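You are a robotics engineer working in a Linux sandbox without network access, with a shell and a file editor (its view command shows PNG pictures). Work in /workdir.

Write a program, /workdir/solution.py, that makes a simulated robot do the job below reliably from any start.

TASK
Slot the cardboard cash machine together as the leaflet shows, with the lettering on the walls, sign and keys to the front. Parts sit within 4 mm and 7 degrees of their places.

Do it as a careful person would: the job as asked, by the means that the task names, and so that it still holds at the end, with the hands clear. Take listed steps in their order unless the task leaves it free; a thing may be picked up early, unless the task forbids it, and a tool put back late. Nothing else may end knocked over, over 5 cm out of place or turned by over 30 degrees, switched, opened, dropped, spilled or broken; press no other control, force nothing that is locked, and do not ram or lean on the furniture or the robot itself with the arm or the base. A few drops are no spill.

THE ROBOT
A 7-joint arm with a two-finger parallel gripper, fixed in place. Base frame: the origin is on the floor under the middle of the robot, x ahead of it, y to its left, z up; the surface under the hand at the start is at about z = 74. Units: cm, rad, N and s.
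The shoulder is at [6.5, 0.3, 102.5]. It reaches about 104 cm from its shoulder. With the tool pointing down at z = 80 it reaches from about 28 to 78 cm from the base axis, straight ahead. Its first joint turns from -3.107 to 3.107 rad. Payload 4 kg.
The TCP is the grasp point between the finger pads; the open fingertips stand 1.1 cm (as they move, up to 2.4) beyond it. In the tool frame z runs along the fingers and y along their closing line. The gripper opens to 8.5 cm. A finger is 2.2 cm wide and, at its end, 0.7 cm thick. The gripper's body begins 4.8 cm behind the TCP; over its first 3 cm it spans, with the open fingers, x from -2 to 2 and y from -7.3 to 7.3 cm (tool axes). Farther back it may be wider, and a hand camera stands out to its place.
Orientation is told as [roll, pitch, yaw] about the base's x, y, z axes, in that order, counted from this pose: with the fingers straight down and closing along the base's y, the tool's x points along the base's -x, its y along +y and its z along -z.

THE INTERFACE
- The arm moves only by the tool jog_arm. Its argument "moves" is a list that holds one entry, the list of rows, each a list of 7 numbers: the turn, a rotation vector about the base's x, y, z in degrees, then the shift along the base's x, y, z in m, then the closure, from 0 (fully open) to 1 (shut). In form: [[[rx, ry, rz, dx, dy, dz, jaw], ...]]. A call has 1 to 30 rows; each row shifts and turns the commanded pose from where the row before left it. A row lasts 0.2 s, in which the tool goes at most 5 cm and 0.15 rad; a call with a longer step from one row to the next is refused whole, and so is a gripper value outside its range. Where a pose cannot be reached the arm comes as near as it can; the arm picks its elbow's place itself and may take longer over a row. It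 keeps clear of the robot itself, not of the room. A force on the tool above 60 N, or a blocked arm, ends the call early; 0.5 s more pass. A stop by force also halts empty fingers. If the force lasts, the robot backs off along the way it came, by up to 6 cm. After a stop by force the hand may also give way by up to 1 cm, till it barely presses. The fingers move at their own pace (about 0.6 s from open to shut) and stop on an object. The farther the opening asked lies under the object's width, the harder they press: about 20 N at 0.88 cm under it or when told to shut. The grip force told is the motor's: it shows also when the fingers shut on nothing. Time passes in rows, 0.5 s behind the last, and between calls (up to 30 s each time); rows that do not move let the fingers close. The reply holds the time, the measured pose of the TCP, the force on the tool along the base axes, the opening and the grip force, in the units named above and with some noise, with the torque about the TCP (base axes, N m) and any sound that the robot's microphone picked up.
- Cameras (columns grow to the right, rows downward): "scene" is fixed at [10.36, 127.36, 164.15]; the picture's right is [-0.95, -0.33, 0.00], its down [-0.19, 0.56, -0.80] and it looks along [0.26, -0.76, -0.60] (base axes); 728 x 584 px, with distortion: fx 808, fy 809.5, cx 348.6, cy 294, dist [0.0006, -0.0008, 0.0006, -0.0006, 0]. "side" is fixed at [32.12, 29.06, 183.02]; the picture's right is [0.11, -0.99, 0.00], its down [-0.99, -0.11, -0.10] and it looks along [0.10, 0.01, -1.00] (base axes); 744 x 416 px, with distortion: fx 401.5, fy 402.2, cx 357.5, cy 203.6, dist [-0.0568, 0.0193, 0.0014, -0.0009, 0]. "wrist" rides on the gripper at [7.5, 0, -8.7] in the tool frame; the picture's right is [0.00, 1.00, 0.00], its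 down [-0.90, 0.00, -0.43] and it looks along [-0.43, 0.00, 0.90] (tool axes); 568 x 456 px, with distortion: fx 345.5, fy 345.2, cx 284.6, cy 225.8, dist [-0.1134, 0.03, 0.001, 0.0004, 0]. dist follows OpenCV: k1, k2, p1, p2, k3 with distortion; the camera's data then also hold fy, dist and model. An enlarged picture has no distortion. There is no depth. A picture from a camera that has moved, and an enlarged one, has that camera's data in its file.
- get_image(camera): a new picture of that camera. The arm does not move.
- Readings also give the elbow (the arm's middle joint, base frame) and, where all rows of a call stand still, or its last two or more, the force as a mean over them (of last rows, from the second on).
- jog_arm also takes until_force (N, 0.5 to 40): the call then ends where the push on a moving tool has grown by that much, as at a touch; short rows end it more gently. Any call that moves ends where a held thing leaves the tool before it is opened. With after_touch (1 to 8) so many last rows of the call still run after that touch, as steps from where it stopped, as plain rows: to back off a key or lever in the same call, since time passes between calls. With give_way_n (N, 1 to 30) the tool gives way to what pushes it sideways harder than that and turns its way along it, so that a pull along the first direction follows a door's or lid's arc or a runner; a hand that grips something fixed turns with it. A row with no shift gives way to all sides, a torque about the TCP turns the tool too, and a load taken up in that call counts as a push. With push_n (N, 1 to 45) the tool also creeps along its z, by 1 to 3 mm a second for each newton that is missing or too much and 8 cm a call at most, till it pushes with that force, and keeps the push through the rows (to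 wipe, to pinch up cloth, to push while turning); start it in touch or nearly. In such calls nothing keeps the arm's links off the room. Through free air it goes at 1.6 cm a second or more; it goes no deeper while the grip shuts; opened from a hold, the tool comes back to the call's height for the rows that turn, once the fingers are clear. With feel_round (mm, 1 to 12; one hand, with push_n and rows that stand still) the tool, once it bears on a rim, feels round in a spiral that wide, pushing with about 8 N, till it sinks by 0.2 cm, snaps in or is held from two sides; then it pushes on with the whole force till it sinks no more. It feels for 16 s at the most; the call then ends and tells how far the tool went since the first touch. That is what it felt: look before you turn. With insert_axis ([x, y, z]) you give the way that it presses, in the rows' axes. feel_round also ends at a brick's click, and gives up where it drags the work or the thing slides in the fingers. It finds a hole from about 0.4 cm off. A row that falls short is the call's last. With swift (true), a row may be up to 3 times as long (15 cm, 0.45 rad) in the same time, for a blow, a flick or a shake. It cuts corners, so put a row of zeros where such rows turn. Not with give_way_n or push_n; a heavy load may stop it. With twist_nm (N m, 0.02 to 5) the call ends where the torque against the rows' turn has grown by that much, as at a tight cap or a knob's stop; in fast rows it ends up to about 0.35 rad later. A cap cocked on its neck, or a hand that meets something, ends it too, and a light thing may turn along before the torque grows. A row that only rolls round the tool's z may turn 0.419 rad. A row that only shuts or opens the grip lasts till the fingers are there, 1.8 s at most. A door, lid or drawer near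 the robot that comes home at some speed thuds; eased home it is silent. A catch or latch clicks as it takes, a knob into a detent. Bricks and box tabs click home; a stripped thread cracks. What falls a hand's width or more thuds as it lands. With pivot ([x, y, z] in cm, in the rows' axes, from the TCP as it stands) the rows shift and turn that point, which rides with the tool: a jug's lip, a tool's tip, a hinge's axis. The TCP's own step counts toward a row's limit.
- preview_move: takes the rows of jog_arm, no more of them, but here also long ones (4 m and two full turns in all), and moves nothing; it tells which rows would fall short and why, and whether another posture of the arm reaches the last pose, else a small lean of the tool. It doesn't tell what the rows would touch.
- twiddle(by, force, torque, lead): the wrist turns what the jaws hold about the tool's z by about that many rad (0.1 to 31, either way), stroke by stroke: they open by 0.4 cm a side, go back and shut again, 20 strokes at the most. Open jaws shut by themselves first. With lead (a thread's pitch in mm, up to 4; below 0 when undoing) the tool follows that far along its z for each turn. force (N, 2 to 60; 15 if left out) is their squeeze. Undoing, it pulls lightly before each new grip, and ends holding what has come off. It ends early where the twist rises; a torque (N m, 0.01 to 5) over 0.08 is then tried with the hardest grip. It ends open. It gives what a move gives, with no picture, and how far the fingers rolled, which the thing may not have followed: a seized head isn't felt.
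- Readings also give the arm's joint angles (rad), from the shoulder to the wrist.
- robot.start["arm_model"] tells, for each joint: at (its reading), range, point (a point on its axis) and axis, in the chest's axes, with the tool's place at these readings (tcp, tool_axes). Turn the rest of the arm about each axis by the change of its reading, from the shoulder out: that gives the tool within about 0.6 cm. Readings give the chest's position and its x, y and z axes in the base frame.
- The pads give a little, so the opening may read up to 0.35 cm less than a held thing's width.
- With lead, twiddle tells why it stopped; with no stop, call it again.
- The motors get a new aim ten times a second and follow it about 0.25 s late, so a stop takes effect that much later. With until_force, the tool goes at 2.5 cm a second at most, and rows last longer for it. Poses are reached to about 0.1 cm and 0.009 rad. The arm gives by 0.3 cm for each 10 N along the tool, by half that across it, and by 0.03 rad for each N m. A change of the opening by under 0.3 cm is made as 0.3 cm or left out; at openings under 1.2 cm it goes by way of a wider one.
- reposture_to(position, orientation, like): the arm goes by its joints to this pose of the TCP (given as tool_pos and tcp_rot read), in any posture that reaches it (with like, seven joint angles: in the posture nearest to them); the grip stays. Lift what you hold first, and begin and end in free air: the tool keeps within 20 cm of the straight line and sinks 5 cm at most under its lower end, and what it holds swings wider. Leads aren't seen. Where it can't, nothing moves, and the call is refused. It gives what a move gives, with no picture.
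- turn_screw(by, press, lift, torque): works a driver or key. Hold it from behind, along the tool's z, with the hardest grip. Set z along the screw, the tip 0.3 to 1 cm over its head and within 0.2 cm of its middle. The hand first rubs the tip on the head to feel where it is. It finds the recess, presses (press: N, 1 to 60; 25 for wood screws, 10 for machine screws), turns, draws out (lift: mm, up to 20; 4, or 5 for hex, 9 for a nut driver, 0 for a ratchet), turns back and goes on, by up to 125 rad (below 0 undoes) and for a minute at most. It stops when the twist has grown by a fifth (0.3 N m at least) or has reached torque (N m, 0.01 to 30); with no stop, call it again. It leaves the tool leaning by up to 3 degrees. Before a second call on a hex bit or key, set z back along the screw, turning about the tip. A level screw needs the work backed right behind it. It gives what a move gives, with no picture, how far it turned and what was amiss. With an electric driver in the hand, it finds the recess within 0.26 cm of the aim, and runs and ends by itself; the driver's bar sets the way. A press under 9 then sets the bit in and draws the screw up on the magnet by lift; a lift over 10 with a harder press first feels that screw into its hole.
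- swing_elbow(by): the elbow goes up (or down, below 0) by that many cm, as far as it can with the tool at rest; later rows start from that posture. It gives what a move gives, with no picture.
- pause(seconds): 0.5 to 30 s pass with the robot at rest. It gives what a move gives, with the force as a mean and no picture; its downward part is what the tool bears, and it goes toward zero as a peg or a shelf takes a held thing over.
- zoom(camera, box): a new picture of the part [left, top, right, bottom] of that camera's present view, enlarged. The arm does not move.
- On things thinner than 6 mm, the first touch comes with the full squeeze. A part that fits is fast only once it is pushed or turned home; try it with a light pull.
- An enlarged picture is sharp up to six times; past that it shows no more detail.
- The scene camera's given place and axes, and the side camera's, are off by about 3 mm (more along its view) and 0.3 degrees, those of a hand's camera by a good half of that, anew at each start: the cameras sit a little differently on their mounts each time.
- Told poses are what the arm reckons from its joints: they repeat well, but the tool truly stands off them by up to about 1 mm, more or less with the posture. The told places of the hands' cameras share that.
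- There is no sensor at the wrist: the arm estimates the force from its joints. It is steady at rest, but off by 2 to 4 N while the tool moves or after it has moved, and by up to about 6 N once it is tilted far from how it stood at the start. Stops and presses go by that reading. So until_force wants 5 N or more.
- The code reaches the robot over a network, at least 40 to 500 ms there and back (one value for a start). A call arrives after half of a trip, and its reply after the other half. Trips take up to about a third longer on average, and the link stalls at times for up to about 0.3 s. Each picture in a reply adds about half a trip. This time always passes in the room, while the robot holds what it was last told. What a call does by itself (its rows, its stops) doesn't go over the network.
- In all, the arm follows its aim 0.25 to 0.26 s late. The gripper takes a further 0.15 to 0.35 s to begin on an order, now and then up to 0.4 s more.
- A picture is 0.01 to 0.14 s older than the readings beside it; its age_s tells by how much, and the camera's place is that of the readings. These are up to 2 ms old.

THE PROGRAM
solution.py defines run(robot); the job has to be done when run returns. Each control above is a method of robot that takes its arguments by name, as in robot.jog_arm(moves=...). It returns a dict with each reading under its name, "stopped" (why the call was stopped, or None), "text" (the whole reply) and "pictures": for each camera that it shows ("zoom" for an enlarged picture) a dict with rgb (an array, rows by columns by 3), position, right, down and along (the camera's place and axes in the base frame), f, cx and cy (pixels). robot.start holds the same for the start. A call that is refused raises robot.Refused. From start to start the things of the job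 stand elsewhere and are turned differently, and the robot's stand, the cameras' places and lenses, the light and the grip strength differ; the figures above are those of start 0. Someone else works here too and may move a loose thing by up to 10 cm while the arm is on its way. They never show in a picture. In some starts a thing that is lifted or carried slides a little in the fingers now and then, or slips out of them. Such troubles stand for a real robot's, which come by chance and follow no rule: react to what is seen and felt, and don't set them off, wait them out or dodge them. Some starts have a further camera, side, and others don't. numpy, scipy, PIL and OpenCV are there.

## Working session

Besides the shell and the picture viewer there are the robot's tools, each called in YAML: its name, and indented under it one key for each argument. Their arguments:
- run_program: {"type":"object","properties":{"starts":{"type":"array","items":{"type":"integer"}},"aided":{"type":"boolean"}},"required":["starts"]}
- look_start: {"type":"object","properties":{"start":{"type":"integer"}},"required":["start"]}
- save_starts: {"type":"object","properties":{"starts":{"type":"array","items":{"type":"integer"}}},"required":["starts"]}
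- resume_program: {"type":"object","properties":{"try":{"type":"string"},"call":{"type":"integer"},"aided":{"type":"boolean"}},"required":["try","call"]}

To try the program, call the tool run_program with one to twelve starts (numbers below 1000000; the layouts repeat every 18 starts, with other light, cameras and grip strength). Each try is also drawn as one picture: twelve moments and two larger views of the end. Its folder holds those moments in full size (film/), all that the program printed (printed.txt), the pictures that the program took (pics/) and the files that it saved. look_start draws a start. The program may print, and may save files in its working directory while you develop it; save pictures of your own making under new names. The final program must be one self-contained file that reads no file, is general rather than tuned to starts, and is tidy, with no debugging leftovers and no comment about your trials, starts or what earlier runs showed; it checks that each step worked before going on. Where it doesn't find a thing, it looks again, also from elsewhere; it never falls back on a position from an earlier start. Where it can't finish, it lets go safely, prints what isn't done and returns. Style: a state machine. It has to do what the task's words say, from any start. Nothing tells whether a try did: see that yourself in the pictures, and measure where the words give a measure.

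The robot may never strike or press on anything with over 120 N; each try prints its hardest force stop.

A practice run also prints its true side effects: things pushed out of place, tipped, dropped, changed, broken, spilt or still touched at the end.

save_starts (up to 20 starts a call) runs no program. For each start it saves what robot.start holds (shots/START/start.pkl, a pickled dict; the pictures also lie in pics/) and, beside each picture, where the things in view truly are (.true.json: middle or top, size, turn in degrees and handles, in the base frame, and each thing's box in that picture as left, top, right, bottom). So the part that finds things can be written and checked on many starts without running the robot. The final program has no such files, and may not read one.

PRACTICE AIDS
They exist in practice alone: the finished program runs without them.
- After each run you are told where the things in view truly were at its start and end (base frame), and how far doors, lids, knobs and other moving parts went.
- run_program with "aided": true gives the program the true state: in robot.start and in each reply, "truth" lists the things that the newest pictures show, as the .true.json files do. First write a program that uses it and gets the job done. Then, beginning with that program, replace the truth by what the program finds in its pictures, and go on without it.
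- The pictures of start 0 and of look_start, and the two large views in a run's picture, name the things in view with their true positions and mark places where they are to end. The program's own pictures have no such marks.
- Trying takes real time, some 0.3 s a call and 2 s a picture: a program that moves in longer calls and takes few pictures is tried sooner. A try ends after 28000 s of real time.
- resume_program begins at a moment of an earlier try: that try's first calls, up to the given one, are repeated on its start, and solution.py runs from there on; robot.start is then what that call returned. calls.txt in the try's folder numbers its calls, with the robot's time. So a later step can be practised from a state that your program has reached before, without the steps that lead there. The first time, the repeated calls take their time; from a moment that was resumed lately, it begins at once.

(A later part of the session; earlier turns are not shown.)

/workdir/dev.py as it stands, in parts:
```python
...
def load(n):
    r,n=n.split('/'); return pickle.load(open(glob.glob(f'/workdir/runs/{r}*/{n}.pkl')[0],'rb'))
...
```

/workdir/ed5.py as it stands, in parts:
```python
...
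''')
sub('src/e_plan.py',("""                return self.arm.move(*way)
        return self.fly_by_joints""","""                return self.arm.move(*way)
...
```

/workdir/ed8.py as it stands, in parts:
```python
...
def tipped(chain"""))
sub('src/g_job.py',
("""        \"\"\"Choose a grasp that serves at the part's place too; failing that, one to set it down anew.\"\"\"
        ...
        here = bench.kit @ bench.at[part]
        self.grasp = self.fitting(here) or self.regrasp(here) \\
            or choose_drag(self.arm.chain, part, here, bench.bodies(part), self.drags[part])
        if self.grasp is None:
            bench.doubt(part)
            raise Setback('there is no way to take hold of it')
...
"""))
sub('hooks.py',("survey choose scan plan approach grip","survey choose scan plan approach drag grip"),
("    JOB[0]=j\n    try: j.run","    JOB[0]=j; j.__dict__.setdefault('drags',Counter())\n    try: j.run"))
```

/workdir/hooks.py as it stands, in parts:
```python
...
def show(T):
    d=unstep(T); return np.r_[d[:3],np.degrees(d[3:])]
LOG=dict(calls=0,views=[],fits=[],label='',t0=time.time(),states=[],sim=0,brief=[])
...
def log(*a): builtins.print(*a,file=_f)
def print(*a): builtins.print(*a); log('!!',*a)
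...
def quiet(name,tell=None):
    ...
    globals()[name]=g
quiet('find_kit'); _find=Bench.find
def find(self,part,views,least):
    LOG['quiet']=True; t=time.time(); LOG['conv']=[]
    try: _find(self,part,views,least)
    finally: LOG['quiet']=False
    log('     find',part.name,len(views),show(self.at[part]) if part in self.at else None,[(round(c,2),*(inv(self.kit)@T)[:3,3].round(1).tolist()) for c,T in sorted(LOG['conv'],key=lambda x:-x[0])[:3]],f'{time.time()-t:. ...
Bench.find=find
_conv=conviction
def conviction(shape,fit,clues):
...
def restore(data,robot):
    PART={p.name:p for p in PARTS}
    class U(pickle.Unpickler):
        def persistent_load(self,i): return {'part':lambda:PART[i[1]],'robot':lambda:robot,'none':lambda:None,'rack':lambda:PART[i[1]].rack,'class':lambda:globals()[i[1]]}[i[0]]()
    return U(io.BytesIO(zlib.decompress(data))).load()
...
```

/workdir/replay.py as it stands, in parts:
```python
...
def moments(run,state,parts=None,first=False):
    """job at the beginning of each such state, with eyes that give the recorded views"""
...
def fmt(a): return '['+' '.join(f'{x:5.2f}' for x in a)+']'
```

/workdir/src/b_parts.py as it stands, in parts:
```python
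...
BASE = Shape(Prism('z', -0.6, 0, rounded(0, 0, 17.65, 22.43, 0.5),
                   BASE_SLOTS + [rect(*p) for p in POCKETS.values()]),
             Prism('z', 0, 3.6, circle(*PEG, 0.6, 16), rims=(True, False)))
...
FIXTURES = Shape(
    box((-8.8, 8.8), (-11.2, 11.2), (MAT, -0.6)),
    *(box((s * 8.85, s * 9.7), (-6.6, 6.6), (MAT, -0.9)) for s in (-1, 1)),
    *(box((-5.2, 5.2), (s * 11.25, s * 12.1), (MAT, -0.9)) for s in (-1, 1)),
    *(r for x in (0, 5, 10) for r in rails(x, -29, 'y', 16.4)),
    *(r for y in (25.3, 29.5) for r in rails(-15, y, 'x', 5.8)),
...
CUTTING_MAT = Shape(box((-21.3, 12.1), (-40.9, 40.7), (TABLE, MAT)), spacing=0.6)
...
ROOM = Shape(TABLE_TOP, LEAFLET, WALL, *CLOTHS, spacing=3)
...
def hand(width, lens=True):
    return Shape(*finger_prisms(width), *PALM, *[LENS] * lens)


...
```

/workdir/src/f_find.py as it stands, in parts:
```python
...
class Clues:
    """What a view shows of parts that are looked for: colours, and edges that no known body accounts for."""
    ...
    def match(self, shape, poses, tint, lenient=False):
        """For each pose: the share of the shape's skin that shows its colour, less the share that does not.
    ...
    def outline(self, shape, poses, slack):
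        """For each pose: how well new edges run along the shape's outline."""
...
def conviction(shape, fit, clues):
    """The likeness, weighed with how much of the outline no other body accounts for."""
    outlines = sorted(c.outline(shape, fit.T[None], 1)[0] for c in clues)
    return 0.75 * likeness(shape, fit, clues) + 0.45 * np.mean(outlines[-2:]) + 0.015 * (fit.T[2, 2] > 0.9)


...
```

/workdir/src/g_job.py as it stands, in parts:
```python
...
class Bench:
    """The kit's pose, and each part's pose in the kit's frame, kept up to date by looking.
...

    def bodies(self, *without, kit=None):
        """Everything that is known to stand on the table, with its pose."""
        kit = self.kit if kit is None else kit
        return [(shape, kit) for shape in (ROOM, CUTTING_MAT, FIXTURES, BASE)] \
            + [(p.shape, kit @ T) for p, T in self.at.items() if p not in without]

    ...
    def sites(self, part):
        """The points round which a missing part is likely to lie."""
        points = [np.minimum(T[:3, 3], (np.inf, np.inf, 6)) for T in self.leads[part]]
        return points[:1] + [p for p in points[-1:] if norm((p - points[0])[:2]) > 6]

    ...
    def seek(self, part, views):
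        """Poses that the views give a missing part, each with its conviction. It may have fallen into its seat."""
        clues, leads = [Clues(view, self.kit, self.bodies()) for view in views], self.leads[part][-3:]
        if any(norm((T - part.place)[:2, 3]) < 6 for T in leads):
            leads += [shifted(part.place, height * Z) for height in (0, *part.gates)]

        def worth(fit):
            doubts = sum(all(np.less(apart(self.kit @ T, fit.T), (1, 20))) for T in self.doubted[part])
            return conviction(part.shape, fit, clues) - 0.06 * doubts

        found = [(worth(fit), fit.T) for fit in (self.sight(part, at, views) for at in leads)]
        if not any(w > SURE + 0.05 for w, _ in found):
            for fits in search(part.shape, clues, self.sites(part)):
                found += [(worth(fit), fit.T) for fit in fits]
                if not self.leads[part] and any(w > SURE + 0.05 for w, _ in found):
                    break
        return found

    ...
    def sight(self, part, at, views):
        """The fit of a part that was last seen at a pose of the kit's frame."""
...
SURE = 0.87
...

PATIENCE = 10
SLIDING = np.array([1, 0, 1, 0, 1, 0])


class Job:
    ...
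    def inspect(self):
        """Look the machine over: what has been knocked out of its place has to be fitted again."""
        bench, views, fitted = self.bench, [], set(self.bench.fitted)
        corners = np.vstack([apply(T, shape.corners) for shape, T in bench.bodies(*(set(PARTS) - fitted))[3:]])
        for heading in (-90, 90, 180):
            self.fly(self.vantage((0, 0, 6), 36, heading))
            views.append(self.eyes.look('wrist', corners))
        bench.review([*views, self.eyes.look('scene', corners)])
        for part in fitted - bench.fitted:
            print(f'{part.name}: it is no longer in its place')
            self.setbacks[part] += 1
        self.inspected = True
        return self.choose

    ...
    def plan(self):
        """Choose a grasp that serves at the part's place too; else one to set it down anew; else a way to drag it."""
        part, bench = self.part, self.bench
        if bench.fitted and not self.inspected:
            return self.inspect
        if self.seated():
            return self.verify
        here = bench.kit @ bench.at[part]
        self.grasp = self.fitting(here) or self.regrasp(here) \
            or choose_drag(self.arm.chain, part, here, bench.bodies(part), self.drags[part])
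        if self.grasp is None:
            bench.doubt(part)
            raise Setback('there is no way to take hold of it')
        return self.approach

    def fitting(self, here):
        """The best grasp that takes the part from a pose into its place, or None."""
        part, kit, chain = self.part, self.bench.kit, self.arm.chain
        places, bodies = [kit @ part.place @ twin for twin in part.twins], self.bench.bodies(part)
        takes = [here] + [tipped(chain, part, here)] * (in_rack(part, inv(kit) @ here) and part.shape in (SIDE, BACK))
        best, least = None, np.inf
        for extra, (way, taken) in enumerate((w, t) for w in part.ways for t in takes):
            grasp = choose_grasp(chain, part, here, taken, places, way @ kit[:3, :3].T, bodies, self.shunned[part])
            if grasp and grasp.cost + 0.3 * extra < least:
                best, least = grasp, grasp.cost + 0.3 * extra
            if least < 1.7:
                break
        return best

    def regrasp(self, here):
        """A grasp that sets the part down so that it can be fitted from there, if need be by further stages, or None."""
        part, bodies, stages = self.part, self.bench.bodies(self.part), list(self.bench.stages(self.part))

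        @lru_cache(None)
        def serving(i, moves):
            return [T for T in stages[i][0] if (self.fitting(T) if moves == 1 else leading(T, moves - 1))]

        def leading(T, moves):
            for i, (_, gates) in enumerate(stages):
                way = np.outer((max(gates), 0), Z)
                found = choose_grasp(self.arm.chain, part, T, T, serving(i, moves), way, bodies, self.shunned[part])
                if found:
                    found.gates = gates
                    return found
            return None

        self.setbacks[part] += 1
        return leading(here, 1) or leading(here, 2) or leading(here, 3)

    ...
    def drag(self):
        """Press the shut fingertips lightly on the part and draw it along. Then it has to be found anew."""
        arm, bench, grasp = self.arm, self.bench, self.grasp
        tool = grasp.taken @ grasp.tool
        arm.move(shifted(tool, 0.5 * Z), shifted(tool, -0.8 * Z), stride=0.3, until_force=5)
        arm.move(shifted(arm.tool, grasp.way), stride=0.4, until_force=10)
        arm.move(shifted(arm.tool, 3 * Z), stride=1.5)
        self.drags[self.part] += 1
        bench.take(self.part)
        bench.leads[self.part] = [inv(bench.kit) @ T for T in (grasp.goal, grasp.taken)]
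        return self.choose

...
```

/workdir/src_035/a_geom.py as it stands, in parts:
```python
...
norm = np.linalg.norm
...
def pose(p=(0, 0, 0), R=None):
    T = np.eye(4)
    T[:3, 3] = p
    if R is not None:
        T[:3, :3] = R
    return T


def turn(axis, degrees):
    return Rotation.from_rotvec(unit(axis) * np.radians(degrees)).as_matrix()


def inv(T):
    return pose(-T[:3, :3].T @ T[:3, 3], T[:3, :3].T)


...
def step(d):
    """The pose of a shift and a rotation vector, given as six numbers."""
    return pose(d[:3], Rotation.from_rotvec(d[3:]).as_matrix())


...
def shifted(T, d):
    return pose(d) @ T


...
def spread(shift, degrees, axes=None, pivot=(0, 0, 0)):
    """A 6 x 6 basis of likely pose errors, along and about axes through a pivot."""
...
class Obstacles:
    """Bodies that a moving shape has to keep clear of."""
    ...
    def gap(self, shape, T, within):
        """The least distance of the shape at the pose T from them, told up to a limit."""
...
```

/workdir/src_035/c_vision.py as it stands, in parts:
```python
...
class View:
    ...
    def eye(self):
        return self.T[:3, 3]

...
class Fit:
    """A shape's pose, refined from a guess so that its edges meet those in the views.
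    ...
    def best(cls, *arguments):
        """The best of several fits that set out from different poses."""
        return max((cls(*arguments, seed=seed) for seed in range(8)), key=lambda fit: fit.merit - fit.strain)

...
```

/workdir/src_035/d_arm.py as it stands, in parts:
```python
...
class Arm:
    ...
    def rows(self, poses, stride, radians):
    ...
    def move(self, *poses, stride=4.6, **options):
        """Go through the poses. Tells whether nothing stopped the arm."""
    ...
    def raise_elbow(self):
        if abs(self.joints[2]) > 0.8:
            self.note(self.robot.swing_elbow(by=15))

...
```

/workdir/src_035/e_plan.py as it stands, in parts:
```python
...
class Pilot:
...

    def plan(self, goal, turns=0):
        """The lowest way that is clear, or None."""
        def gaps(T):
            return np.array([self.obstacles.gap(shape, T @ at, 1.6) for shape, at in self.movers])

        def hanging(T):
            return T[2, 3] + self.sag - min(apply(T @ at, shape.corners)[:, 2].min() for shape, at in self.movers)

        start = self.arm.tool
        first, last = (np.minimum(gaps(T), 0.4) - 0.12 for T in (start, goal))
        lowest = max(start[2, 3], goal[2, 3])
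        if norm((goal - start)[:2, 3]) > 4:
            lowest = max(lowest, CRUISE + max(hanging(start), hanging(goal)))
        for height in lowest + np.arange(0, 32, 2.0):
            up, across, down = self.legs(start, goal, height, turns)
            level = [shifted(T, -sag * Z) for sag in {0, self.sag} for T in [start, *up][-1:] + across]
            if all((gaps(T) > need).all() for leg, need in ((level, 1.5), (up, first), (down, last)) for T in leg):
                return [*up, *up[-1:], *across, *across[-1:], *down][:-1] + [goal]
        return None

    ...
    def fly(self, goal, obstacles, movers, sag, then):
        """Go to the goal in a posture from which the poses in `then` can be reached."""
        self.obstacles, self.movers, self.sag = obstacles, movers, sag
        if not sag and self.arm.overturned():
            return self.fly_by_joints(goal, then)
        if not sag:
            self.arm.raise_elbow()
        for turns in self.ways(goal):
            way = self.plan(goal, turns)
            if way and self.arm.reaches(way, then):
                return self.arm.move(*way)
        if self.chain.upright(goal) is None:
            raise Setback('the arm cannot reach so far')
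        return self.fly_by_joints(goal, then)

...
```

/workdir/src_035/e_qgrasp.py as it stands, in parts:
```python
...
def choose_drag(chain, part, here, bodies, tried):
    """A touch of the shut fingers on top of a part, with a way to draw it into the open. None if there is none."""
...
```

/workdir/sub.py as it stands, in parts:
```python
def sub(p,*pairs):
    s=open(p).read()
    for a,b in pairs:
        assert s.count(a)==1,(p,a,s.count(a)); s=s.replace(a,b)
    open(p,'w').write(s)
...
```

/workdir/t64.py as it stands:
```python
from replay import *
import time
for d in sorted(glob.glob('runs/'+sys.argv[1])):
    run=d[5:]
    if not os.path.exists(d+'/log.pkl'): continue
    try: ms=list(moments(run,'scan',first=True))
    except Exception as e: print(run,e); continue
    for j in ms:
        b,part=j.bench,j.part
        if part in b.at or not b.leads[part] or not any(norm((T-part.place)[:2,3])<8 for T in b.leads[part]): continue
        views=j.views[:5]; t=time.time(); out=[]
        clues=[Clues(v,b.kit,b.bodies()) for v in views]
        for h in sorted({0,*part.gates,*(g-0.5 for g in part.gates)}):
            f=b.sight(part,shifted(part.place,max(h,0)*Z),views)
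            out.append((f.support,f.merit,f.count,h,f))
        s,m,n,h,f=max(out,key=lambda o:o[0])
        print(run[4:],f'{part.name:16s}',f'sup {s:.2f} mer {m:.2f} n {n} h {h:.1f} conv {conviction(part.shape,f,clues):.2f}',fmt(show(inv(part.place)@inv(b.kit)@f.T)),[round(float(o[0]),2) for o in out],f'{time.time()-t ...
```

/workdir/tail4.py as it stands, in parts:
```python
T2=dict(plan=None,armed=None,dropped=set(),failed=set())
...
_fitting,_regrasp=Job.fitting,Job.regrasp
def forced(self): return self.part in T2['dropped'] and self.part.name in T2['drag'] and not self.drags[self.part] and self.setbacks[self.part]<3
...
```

```bash
cd /workdir && python - <<'E'
from sub import sub
sub('src/e_plan.py',
('''    def plan(self, goal, turns=0):
        """The lowest way that is clear, or None."""
        def gaps(T):
            return np.array([self.obstacles.gap(shape, T @ at, 1.6) for shape, at in self.movers])

''','''    def gaps(self, T):
        return np.array([self.obstacles.gap(shape, T @ at, 1.6) for shape, at in self.movers])

    def least_gaps(self, T):
        """The gaps that have to be kept on the way to or from a pose."""
        return np.minimum(self.gaps(T), 0.4) - 0.12

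    def sidestep(self):
        """The least shift from which the way straight up is clear of all that juts out."""
        start, need = self.arm.tool, self.least_gaps(self.arm.tool)
        for d in (0 * X, *(r * turn(Z, a)[:, 0] for r in (1.5, 3, 5) for a in range(0, 360, 45))):
            way = [*np.linspace(0.25 * d, d, 4), *(d + z * Z for z in range(1, 16))]
            if all((self.gaps(shifted(start, shift)) > need).all() for shift in way):
                return d
        return 0 * X

    def plan(self, goal, turns=0):
        """The lowest way that is clear, or None."""
'''),
('''        first, last = (np.minimum(gaps(T), 0.4) - 0.12 for T in (start, goal))
''','''        first, last = self.least_gaps(start), self.least_gaps(goal)
'''),
('''            if all((gaps(T) > need).all() for leg, need in ((level, 1.5), (up, first), (down, last)) for T in leg):
''','''            if all((self.gaps(T) > need).all() for leg, need in ((level, 1.5), (up, first), (down, last)) for T in leg):
'''),
('''        if not sag:
            self.arm.raise_elbow()
''','''        if not sag:
            self.arm.raise_elbow()
        elif (aside := self.sidestep()).any():
            self.arm.move(shifted(self.arm.tool, aside), stride=1, until_force=8)
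'''))
sub('src/g_job.py',
('''    def bodies(self, *without, kit=None):
        """Everything that is known to stand on the table, with its pose."""
        kit = self.kit if kit is None else kit
        return [(shape, kit) for shape in (ROOM, CUTTING_MAT, FIXTURES, BASE)] \\
''','''    def bodies(self, *without, kit=None, slack=0.0):
        """Everything that is known to stand on the table, with its pose. slack lowers what the parts lie on."""
        kit = self.kit if kit is None else kit
        return [(shape, shifted(kit, -slack * Z)) for shape in (ROOM, CUTTING_MAT, FIXTURES, BASE)] \\
'''),
('''        self.grasp = self.fitting(here) or self.regrasp(here) \\
            or choose_drag(self.arm.chain, part, here, bench.bodies(part), self.drags[part])
        if self.grasp is None:
''','''        self.grasp = self.fitting(here)
        if self.grasp is None:
            self.setbacks[part] += 1
            self.grasp = self.regrasp(here) or self.fitting(here, BRUSHING) or self.regrasp(here, BRUSHING) \\
                or choose_drag(self.arm.chain, part, here, bench.bodies(part), self.drags[part])
        if self.grasp is None:
'''),
('''    def fitting(self, here):
''','''    def fitting(self, here, slack=0.0):
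'''),
('''for twin in part.twins], self.bench.bodies(part)
''','''for twin in part.twins], self.bench.bodies(part, slack=slack)
'''),
('''    def regrasp(self, here):
        """A grasp that sets the part down so that it can be fitted from there, if need be by further stages, or None."""
        part, bodies, stages = self.part, self.bench.bodies(self.part), list(self.bench.stages(self.part))
''','''    def regrasp(self, here, slack=0.0):
        """A grasp that sets the part down to be fitted from there, if need be by further stages, or None."""
        part, bodies, stages = self.part, self.bench.bodies(self.part, slack=slack), list(self.bench.stages(self.part))
'''),
('''        self.setbacks[part] += 1
        return leading(here, 1)''','''        return leading(here, 1)'''),
('''PATIENCE = 10
''','''PATIENCE = 10
BRUSHING = 0.25  # The slack with which the fingertips may brush the ground.
'''),
('''        arm.move(shifted(arm.tool, grasp.way), stride=0.4, until_force=10)
''','''        arm.move(*[arm.tool] * 4, shifted(arm.tool, grasp.way), stride=0.3, push_n=7)
'''))
sub('hooks.py',
('''quiet('find_kit'); _find=Bench.find
def find(self,part,views,least):
    LOG['quiet']=True; t=time.time(); LOG['conv']=[]
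    try: _find(self,part,views,least)
    finally: LOG['quiet']=False
    log('     find',part.name,len(views),show(self.at[part]) if part in self.at else None,[(round(c,2),*(inv(self.kit)@T)[:3,3].round(1).tolist()) for c,T in sorted(LOG['conv'],key=lambda x:-x[0])[:3]],f'{time.time()-t:.0f}s')
Bench.find=find
''','''quiet('find_kit'); _seek=Bench.seek; _adopt=Bench.adopt
def seek(self,part,views):
    LOG['quiet']=True; LOG['tf']=time.time(); LOG['conv']=[]; LOG['nv']=len(views)
    try: return _seek(self,part,views)
    finally: LOG['quiet']=False
def adopt(self,part,found,least):
    _adopt(self,part,found,least)
    log('     find',part.name,LOG['nv'],show(self.at[part]) if part in self.at else None,[(round(c,2),*(inv(self.kit)@T)[:3,3].round(1).tolist()) for c,T in sorted(LOG['conv'],key=lambda x:-x[0])[:3]],f"{time.time()-LOG['tf']:.0f}s")
Bench.seek,Bench.adopt=seek,adopt
'''))
E
cat > t65.py <<'E'
from replay import *
import time
for d in sys.argv[1:]:
    L=pickle.load(open(d+'/log.pkl','rb')); out=[]; t=time.time()
    for call,label,data in L['states']:
        if label.endswith(':carry'):
            j=restore(data); p=j.pilot; p.obstacles=Obstacles(j.bench.bodies()); p.movers=[(hand(j.grasp.width),np.eye(4)),(j.part.shape,j.held)]
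            a=p.sidestep()
            if a.any(): out.append((call,label,fmt(j.bench.kit[:3,:3].T@a)))
    print(d,out,f'{time.time()-t:.0f}s',flush=True)
E
tail -n +12 t64a.txt | cut -c1-190; pkill -f t64.py; OMP_NUM_THREADS=1 python t65.py runs/034* runs/035*; OMP_NUM_THREADS=1 python t62.py 034_start134 | tail -4 | cut -c1-200
```

```text
start142 money            sup 0.99 mer 0.72 n 871 h 0.0 conv 1.07 [-0.36  0.05  0.14 -0.49 -0.19  3.50] [0.99, 0.99, 0.81] 10s
start142 left side wall   sup 0.43 mer 0.21 n 1227 h 0.0 conv 0.37 [ 0.05 -1.14  0.09  7.66  0.20  0.55] [0.43, 0.39, 0.39] 19s
start143 receipt roll     sup 0.97 mer 0.70 n 378 h 0.0 conv 0.96 [-0.51 -1.55 -0.06  0.33 -0.19 -0.55] [0.97, 0.58, 0.43] 9s
runs/034_start124 [] 1s
runs/034_start125 [] 1s
runs/034_start126 [] 1s
runs/034_start127 [] 1s
runs/034_start128 [] 1s
runs/034_start129 [] 1s
runs/034_start130 [] 1s
runs/034_start131 [] 1s
runs/034_start132 [] 1s
runs/034_start133 [] 1s
runs/034_start134 [] 1s
runs/034_start135 [] 1s
runs/035_start136 [] 0s
runs/035_start137 [] 1s
runs/035_start138 [] 0s
runs/035_start139 [(740, 'roof:carry', '[ 0.00 -1.50  0.00]'), (740, 'roof:carry', '[ 0.00 -1.50  0.00]')] 1s
runs/035_start140 [] 1s
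runs/035_start141 [] 1s
runs/035_start142 [] 1s
runs/035_start143 [] 1s
runs/035_start144 [] 1s
runs/035_start145 [] 1s
runs/035_start146 [] 1s
runs/035_start147 [] 1s
roof:plan              None -> c5.06 w5.8 o8.0 r6.9 tcp[ 0.00  4.46  1.88] z[ 0.00 -0.00 -1.00]  23s
roof:plan              None -> c5.06 w5.8 o8.0 r6.9 tcp[ 0.00  4.46  1.88] z[ 0.00 -0.00 -1.00]  22s
roof:plan              None -> c5.07 w5.8 o8.0 r6.9 tcp[ 0.00  4.46  1.88] z[ 0.00 -0.00 -1.00]  21s
roof:plan              None -> c5.07 w5.8 o8.0 r6.9 tcp[ 0.00  4.46  1.88] z[ 0.00 -0.00 -1.00]  22s
```

```bash
cd /workdir && cat > t66.py <<'E'
from replay import *
import time,resource
run,name=sys.argv[1:3]
for j in moments(run,'scan',[name],first=True):
    b,part=j.bench,j.part
    if part in b.at: continue
    found=[]; views=[]; allv=list(j.views)
    for n in [5]*len(b.sites(part))+[7,8,8]:
        if not allv or part in b.at: break
        views=views[-7:]+allv[:n]; allv=allv[n:]; t=time.time()
        new=b.seek(part,views); found+=new
        b.adopt(part,found,SURE if allv else 0.7)
        print(run,name,len(views),fmt(show(b.at[part])) if part in b.at else None,[(round(float(c),2),fmt((inv(b.kit)@T)[:3,3])) for c,T in sorted(new,key=lambda x:-x[0])[:3]],f'{time.time()-t:.0f}s mem',resource.getrusage(0).ru_maxrss//1024,flush=True)
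E
(OMP_NUM_THREADS=1 python t66.py 035_start147 card > a.txt 2>&1; OMP_NUM_THREADS=1 python t66.py 035_start145 money >> a.txt 2>&1;  OMP_NUM_THREADS=1 python t66.py 035_start140 roll >> a.txt 2>&1) & OMP_NUM_THREADS=1 python t66.py 034_start135 card; wait; cat a.txt; cat tail4.py
```

```text
034_start135 card 5 None [(0.68, '[-4.65 -11.51  1.74]'), (0.67, '[-6.37 -11.19  2.36]'), (0.65, '[-4.77 -11.33  1.83]')] 39s mem 474
034_start135 card 12 None [(0.86, '[-6.49 -11.17  2.49]'), (0.62, '[-4.80 -11.71  1.78]'), (0.53, '[-3.76 -7.91  6.46]')] 46s mem 596
034_start135 card 15 [-6.41 -11.08  2.39 -11.48 -12.89  0.05] [(0.91, '[-6.41 -11.08  2.39]'), (0.91, '[-6.43 -11.08  2.44]'), (0.87, '[-6.41 -11.09  2.38]')] 48s mem 676
035_start147 card 5 None [(0.78, '[ 1.98 -13.82  2.57]'), (0.76, '[ 1.40 -13.82  2.66]'), (0.74, '[ 2.28 -14.51  2.83]')] 41s mem 485
035_start147 card 12 None [(0.84, '[ 1.93 -13.82  2.52]'), (0.83, '[ 1.91 -13.82  2.52]'), (0.78, '[ 1.98 -13.82  2.57]')] 44s mem 563
035_start147 card 15 None [(0.62, '[-2.01 -6.41  8.17]'), (0.62, '[-3.33 -25.65  1.08]'), (0.55, '[-3.26 -20.46  0.92]')] 47s mem 680
035_start147 card 15 [ 1.93 -13.82  2.52 -6.63 -20.09 -169.68] [(0.56, '[-1.99 -6.40  8.18]'), (0.54, '[-3.25 -20.48  0.87]'), (0.53, '[-3.29 -21.18  0.99]')] 48s mem 736
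035_start145 money 5 [-8.63  3.93  1.07 -54.92  1.91 171.29] [(0.96, '[-8.63  3.93  1.07]'), (0.96, '[-8.63  3.93  1.07]'), (0.96, '[-8.63  3.93  1.07]')] 36s mem 390
035_start140 roll 5 None [(0.51, '[ 4.77  3.00  1.50]'), (0.48, '[ 4.77  3.00  1.50]'), (0.48, '[ 4.77  3.00  1.50]')] 30s mem 449
035_start140 roll 12 None [(0.65, '[ 4.77  3.00  1.50]'), (0.65, '[ 4.77  3.00  1.50]'), (0.64, '[ 4.77  3.00  1.50]')] 31s mem 524
035_start140 roll 15 None [(0.67, '[ 4.78  2.98  1.50]'), (0.66, '[ 4.78  2.98  1.49]'), (0.66, '[ 4.78  2.98  1.49]')] 34s mem 666
035_start140 roll 15 None [(0.66, '[ 4.78  2.97  1.49]'), (0.66, '[ 4.78  2.98  1.49]'), (0.66, '[ 4.78  2.98  1.48]')] 36s mem 667
035_start140 roll 5 [-18.00 17.55 -0.34  0.17  0.00  0.24] [(1.01, '[-18.00 17.55 -0.34]'), (0.08, '[-18.00 17.58  7.25]')] 6s mem 667

T2=dict(plan=None,armed=None,dropped=set(),failed=set())
def scenario(self):
    if T2['plan'] is None:
        rng=T2['rng']=np.random.default_rng(int(abs(self.bench.kit[:2,3]).sum()*1e5)%100000)
        names=[p.name for p in PARTS if p.name!='back wall']
        w=np.array([{'card':2.5,'roof':2,'motor':1.5,'key block':2,'money':1.5,'deck':1.5,'sign':1.3}.get(n,.7) for n in names])
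        T2['plan']=[str(n) for n in rng.choice(names,OPTIONS.get('drops',6),replace=False,p=w/w.sum())]
        T2['drag']=[n for n in T2['plan'] if rng.random()<OPTIONS.get('drag',0)/100]
        print('scenario',T2['plan'],'drag',T2['drag'])
    return T2['plan']
Bench.missing=lambda self:[p for p in PARTS if p not in self.at and p not in T2['failed']]
def choose(self):
    scenario(self)
    for p in PARTS:
        if self.setbacks[p]>=PATIENCE and p not in T2['failed'] or any(h in [f.name for f in T2['failed']] for h in p.hosts):
            if p not in T2['failed']: print('GIVEN UP',p.name)
            T2['failed'].add(p)
    left=[p for p in PARTS if p not in self.bench.fitted and p not in T2['failed']]
    if not left: return self.finish if self.inspected else self.inspect
    self.part,self.grasp=left[0],None
    return self.scan if self.bench.missing() else self.plan
Job.choose=choose; trace('choose')
_carry=Job.carry; _move=Arm.move
def carry(self):
    if self.part.name in scenario(self) and self.part not in T2['dropped']:
        T2['dropped'].add(self.part); T2['armed']=T2['rng'].uniform(.05,.99)
    return _carry(self)
def move(self,*poses,stride=4.6,**o):
    if T2['armed'] and len(poses)>3:
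        rows=self.rows(poses,stride,.145); k=int(T2['armed']*len(rows)); log('   DROP at',round(T2['armed'],2)); T2['armed']=None
        rows=[list(r) for r in rows[:k+1]]
        for r in rows[-2:]: r[6]=max(0,1-(self.width+1.2)/8.55)
        if len(rows)>30: self.robot.jog_arm(moves=[rows[:-10]]); rows=rows[-10:]
        self.robot.jog_arm(moves=[rows]); self.note(self.robot.pause(seconds=1)); self.squeeze=0
        return False
    return _move(self,*poses,stride=stride,**o)
Job.carry=carry; Arm.move=move
_fitting,_regrasp=Job.fitting,Job.regrasp
def forced(self): return self.part in T2['dropped'] and self.part.name in T2['drag'] and not self.drags[self.part] and self.setbacks[self.part]<3
Job.fitting=lambda self,h:None if forced(self) else _fitting(self,h)
Job.regrasp=lambda self,h:None if forced(self) else _regrasp(self,h)
quiet('choose_drag',lambda g,*a:g and f"way {g.way} tcp{g.tool[:3,3]}")
```

```bash
cd /workdir && cat > t67.py <<'E'
from replay import *
import time
for j in moments('035_start147','scan',['card'],first=True):
    b,part=j.bench,j.part; views=j.views[:5]; shape=part.shape
    clues=[Clues(v,b.kit,b.bodies()) for v in views]
    def rep(tag,f):
        m=sorted(round(float(c.match(shape,f.T[None],c.tint,True)[0]),2) for c in clues); o=sorted(round(float(c.outline(shape,f.T[None],1)[0]),2) for c in clues)
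        print(tag,f'sup {f.support:.2f} mer {f.merit:.2f} n {f.count} conv {conviction(shape,f,clues):.2f}',fmt(show(inv(b.kit)@f.T)),m,o)
    for h in (0,4.4,6.2):
        for s,d in ((0.3,6),(0.5,10)):
            t=time.time()
            f=Fit.best(shape,b.kit@shifted(part.place,h*Z),spread(s,d),views,b.bodies()); f=Fit.best(shape,f.T,spread(0.15,3),views,b.bodies()); rep(f'{h} {s} {time.time()-t:.0f}s',f)
    rep('ghost',Fit.best(shape,b.kit@step(np.r_[1.93,-13.82,2.52,np.radians([-6.63,-20.09,-169.68])]),spread(0.1,2),views,b.bodies()))
E
OMP_NUM_THREADS=1 python t67.py
```

```text
0 0.3 2s sup 0.81 mer 0.48 n 477 conv 0.66 [-2.93 -6.45  4.93 -9.95  6.13  0.48] [-0.28, -0.24, -0.06, 0.15, 0.18] [0.07, 0.09, 0.17, 0.19, 0.24]
0 0.5 2s sup 0.98 mer 0.71 n 108 conv 0.59 [-2.48 -5.79  1.98  4.69  0.32  0.15] [-0.09, -0.08, 0.0, 0.0, 0.0] [0.01, 0.11, 0.12, 0.28, 0.29]
4.4 0.3 2s sup 0.99 mer 0.68 n 730 conv 0.91 [-2.39 -6.15  7.94 -1.71 11.73  0.38] [-0.35, -0.18, -0.11, 0.3, 0.35] [0.19, 0.22, 0.32, 0.38, 0.52]
4.4 0.5 2s sup 0.99 mer 0.68 n 724 conv 0.91 [-2.39 -6.15  7.95 -1.61 11.76  0.38] [-0.35, -0.18, -0.11, 0.3, 0.34] [0.19, 0.21, 0.33, 0.38, 0.52]
6.2 0.3 2s sup 0.72 mer 0.45 n 870 conv 0.34 [-1.98 -6.01  9.96 -2.01 11.83  0.72] [-0.57, -0.19, -0.18, -0.15, -0.12] [0.25, 0.25, 0.27, 0.31, 0.33]
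6.2 0.5 2s sup 0.80 mer 0.49 n 797 conv 0.57 [-2.07 -6.24  9.49  1.24 12.46  1.01] [-0.44, -0.22, -0.16, 0.04, 0.06] [0.19, 0.2, 0.21, 0.3, 0.32]
ghost sup 0.90 mer 0.49 n 465 conv 0.84 [ 1.92 -13.82  2.51 -6.88 -19.99 -169.87] [-0.53, -0.16, -0.07, 0.46, 0.48] [0.05, 0.05, 0.1, 0.37, 0.38]
```

```bash
cd /workdir && python - <<'E'
from sub import sub
sub('src/g_job.py',
('''        clues, leads = [Clues(view, self.kit, self.bodies()) for view in views], self.leads[part][-3:]
        if any(norm((T - part.place)[:2, 3]) < 6 for T in leads):
            leads += [shifted(part.place, height * Z) for height in (0, *part.gates)]
''','''        clues, leads = [Clues(view, self.kit, self.bodies()) for view in views], self.leads[part][-3:]
        likely = [self.sight(part, at, views) for at in leads]
        for height in (0, *part.gates) if any(norm((T - part.place)[:2, 3]) < 6 for T in leads) else ():
            rough = Fit.best(part.shape, shifted(self.kit @ part.place, height * Z), spread(0.3, 6), views, self.bodies())
            likely.append(Fit.best(part.shape, rough.T, spread(0.15, 3), views, self.bodies()))
'''),
('''for fit in (self.sight(part, at, views) for at in leads)]''','''for fit in likely]'''))
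sub('tail4.py',
("Job.fitting=lambda self,h:None if forced(self) else _fitting(self,h)","Job.fitting=lambda self,*h:None if forced(self) else _fitting(self,*h)"),
("Job.regrasp=lambda self,h:None if forced(self) else _regrasp(self,h)","Job.regrasp=lambda self,*h:None if forced(self) else _regrasp(self,*h)"),
("T2['armed']=T2['rng'].uniform(.05,.99)","T2['armed']=min(.99,T2['rng'].uniform(.05,1.25))"),
("if len(rows)>30: self.robot.jog_arm(moves=[rows[:-10]]); rows=rows[-10:]","while len(rows)>30: self.robot.jog_arm(moves=[rows[:20]]); rows=rows[20:]"))
E
awk 'length>120{print FILENAME": "FNR}' src/*.py; OMP_NUM_THREADS=1 python t66.py 035_start147 card; python build.py dev limit=3300 patience=8 tail=tail4.py drops=2 drag=25
```

```text
src/g_job.py: 60
035_start147 card 5 [-2.39 -6.15  7.95 -1.74 11.67  0.51] [(0.91, '[-2.39 -6.15  7.95]'), (0.78, '[ 1.98 -13.82  2.57]'), (0.76, '[ 1.40 -13.82  2.66]')] 37s mem 480
2595 lines
```

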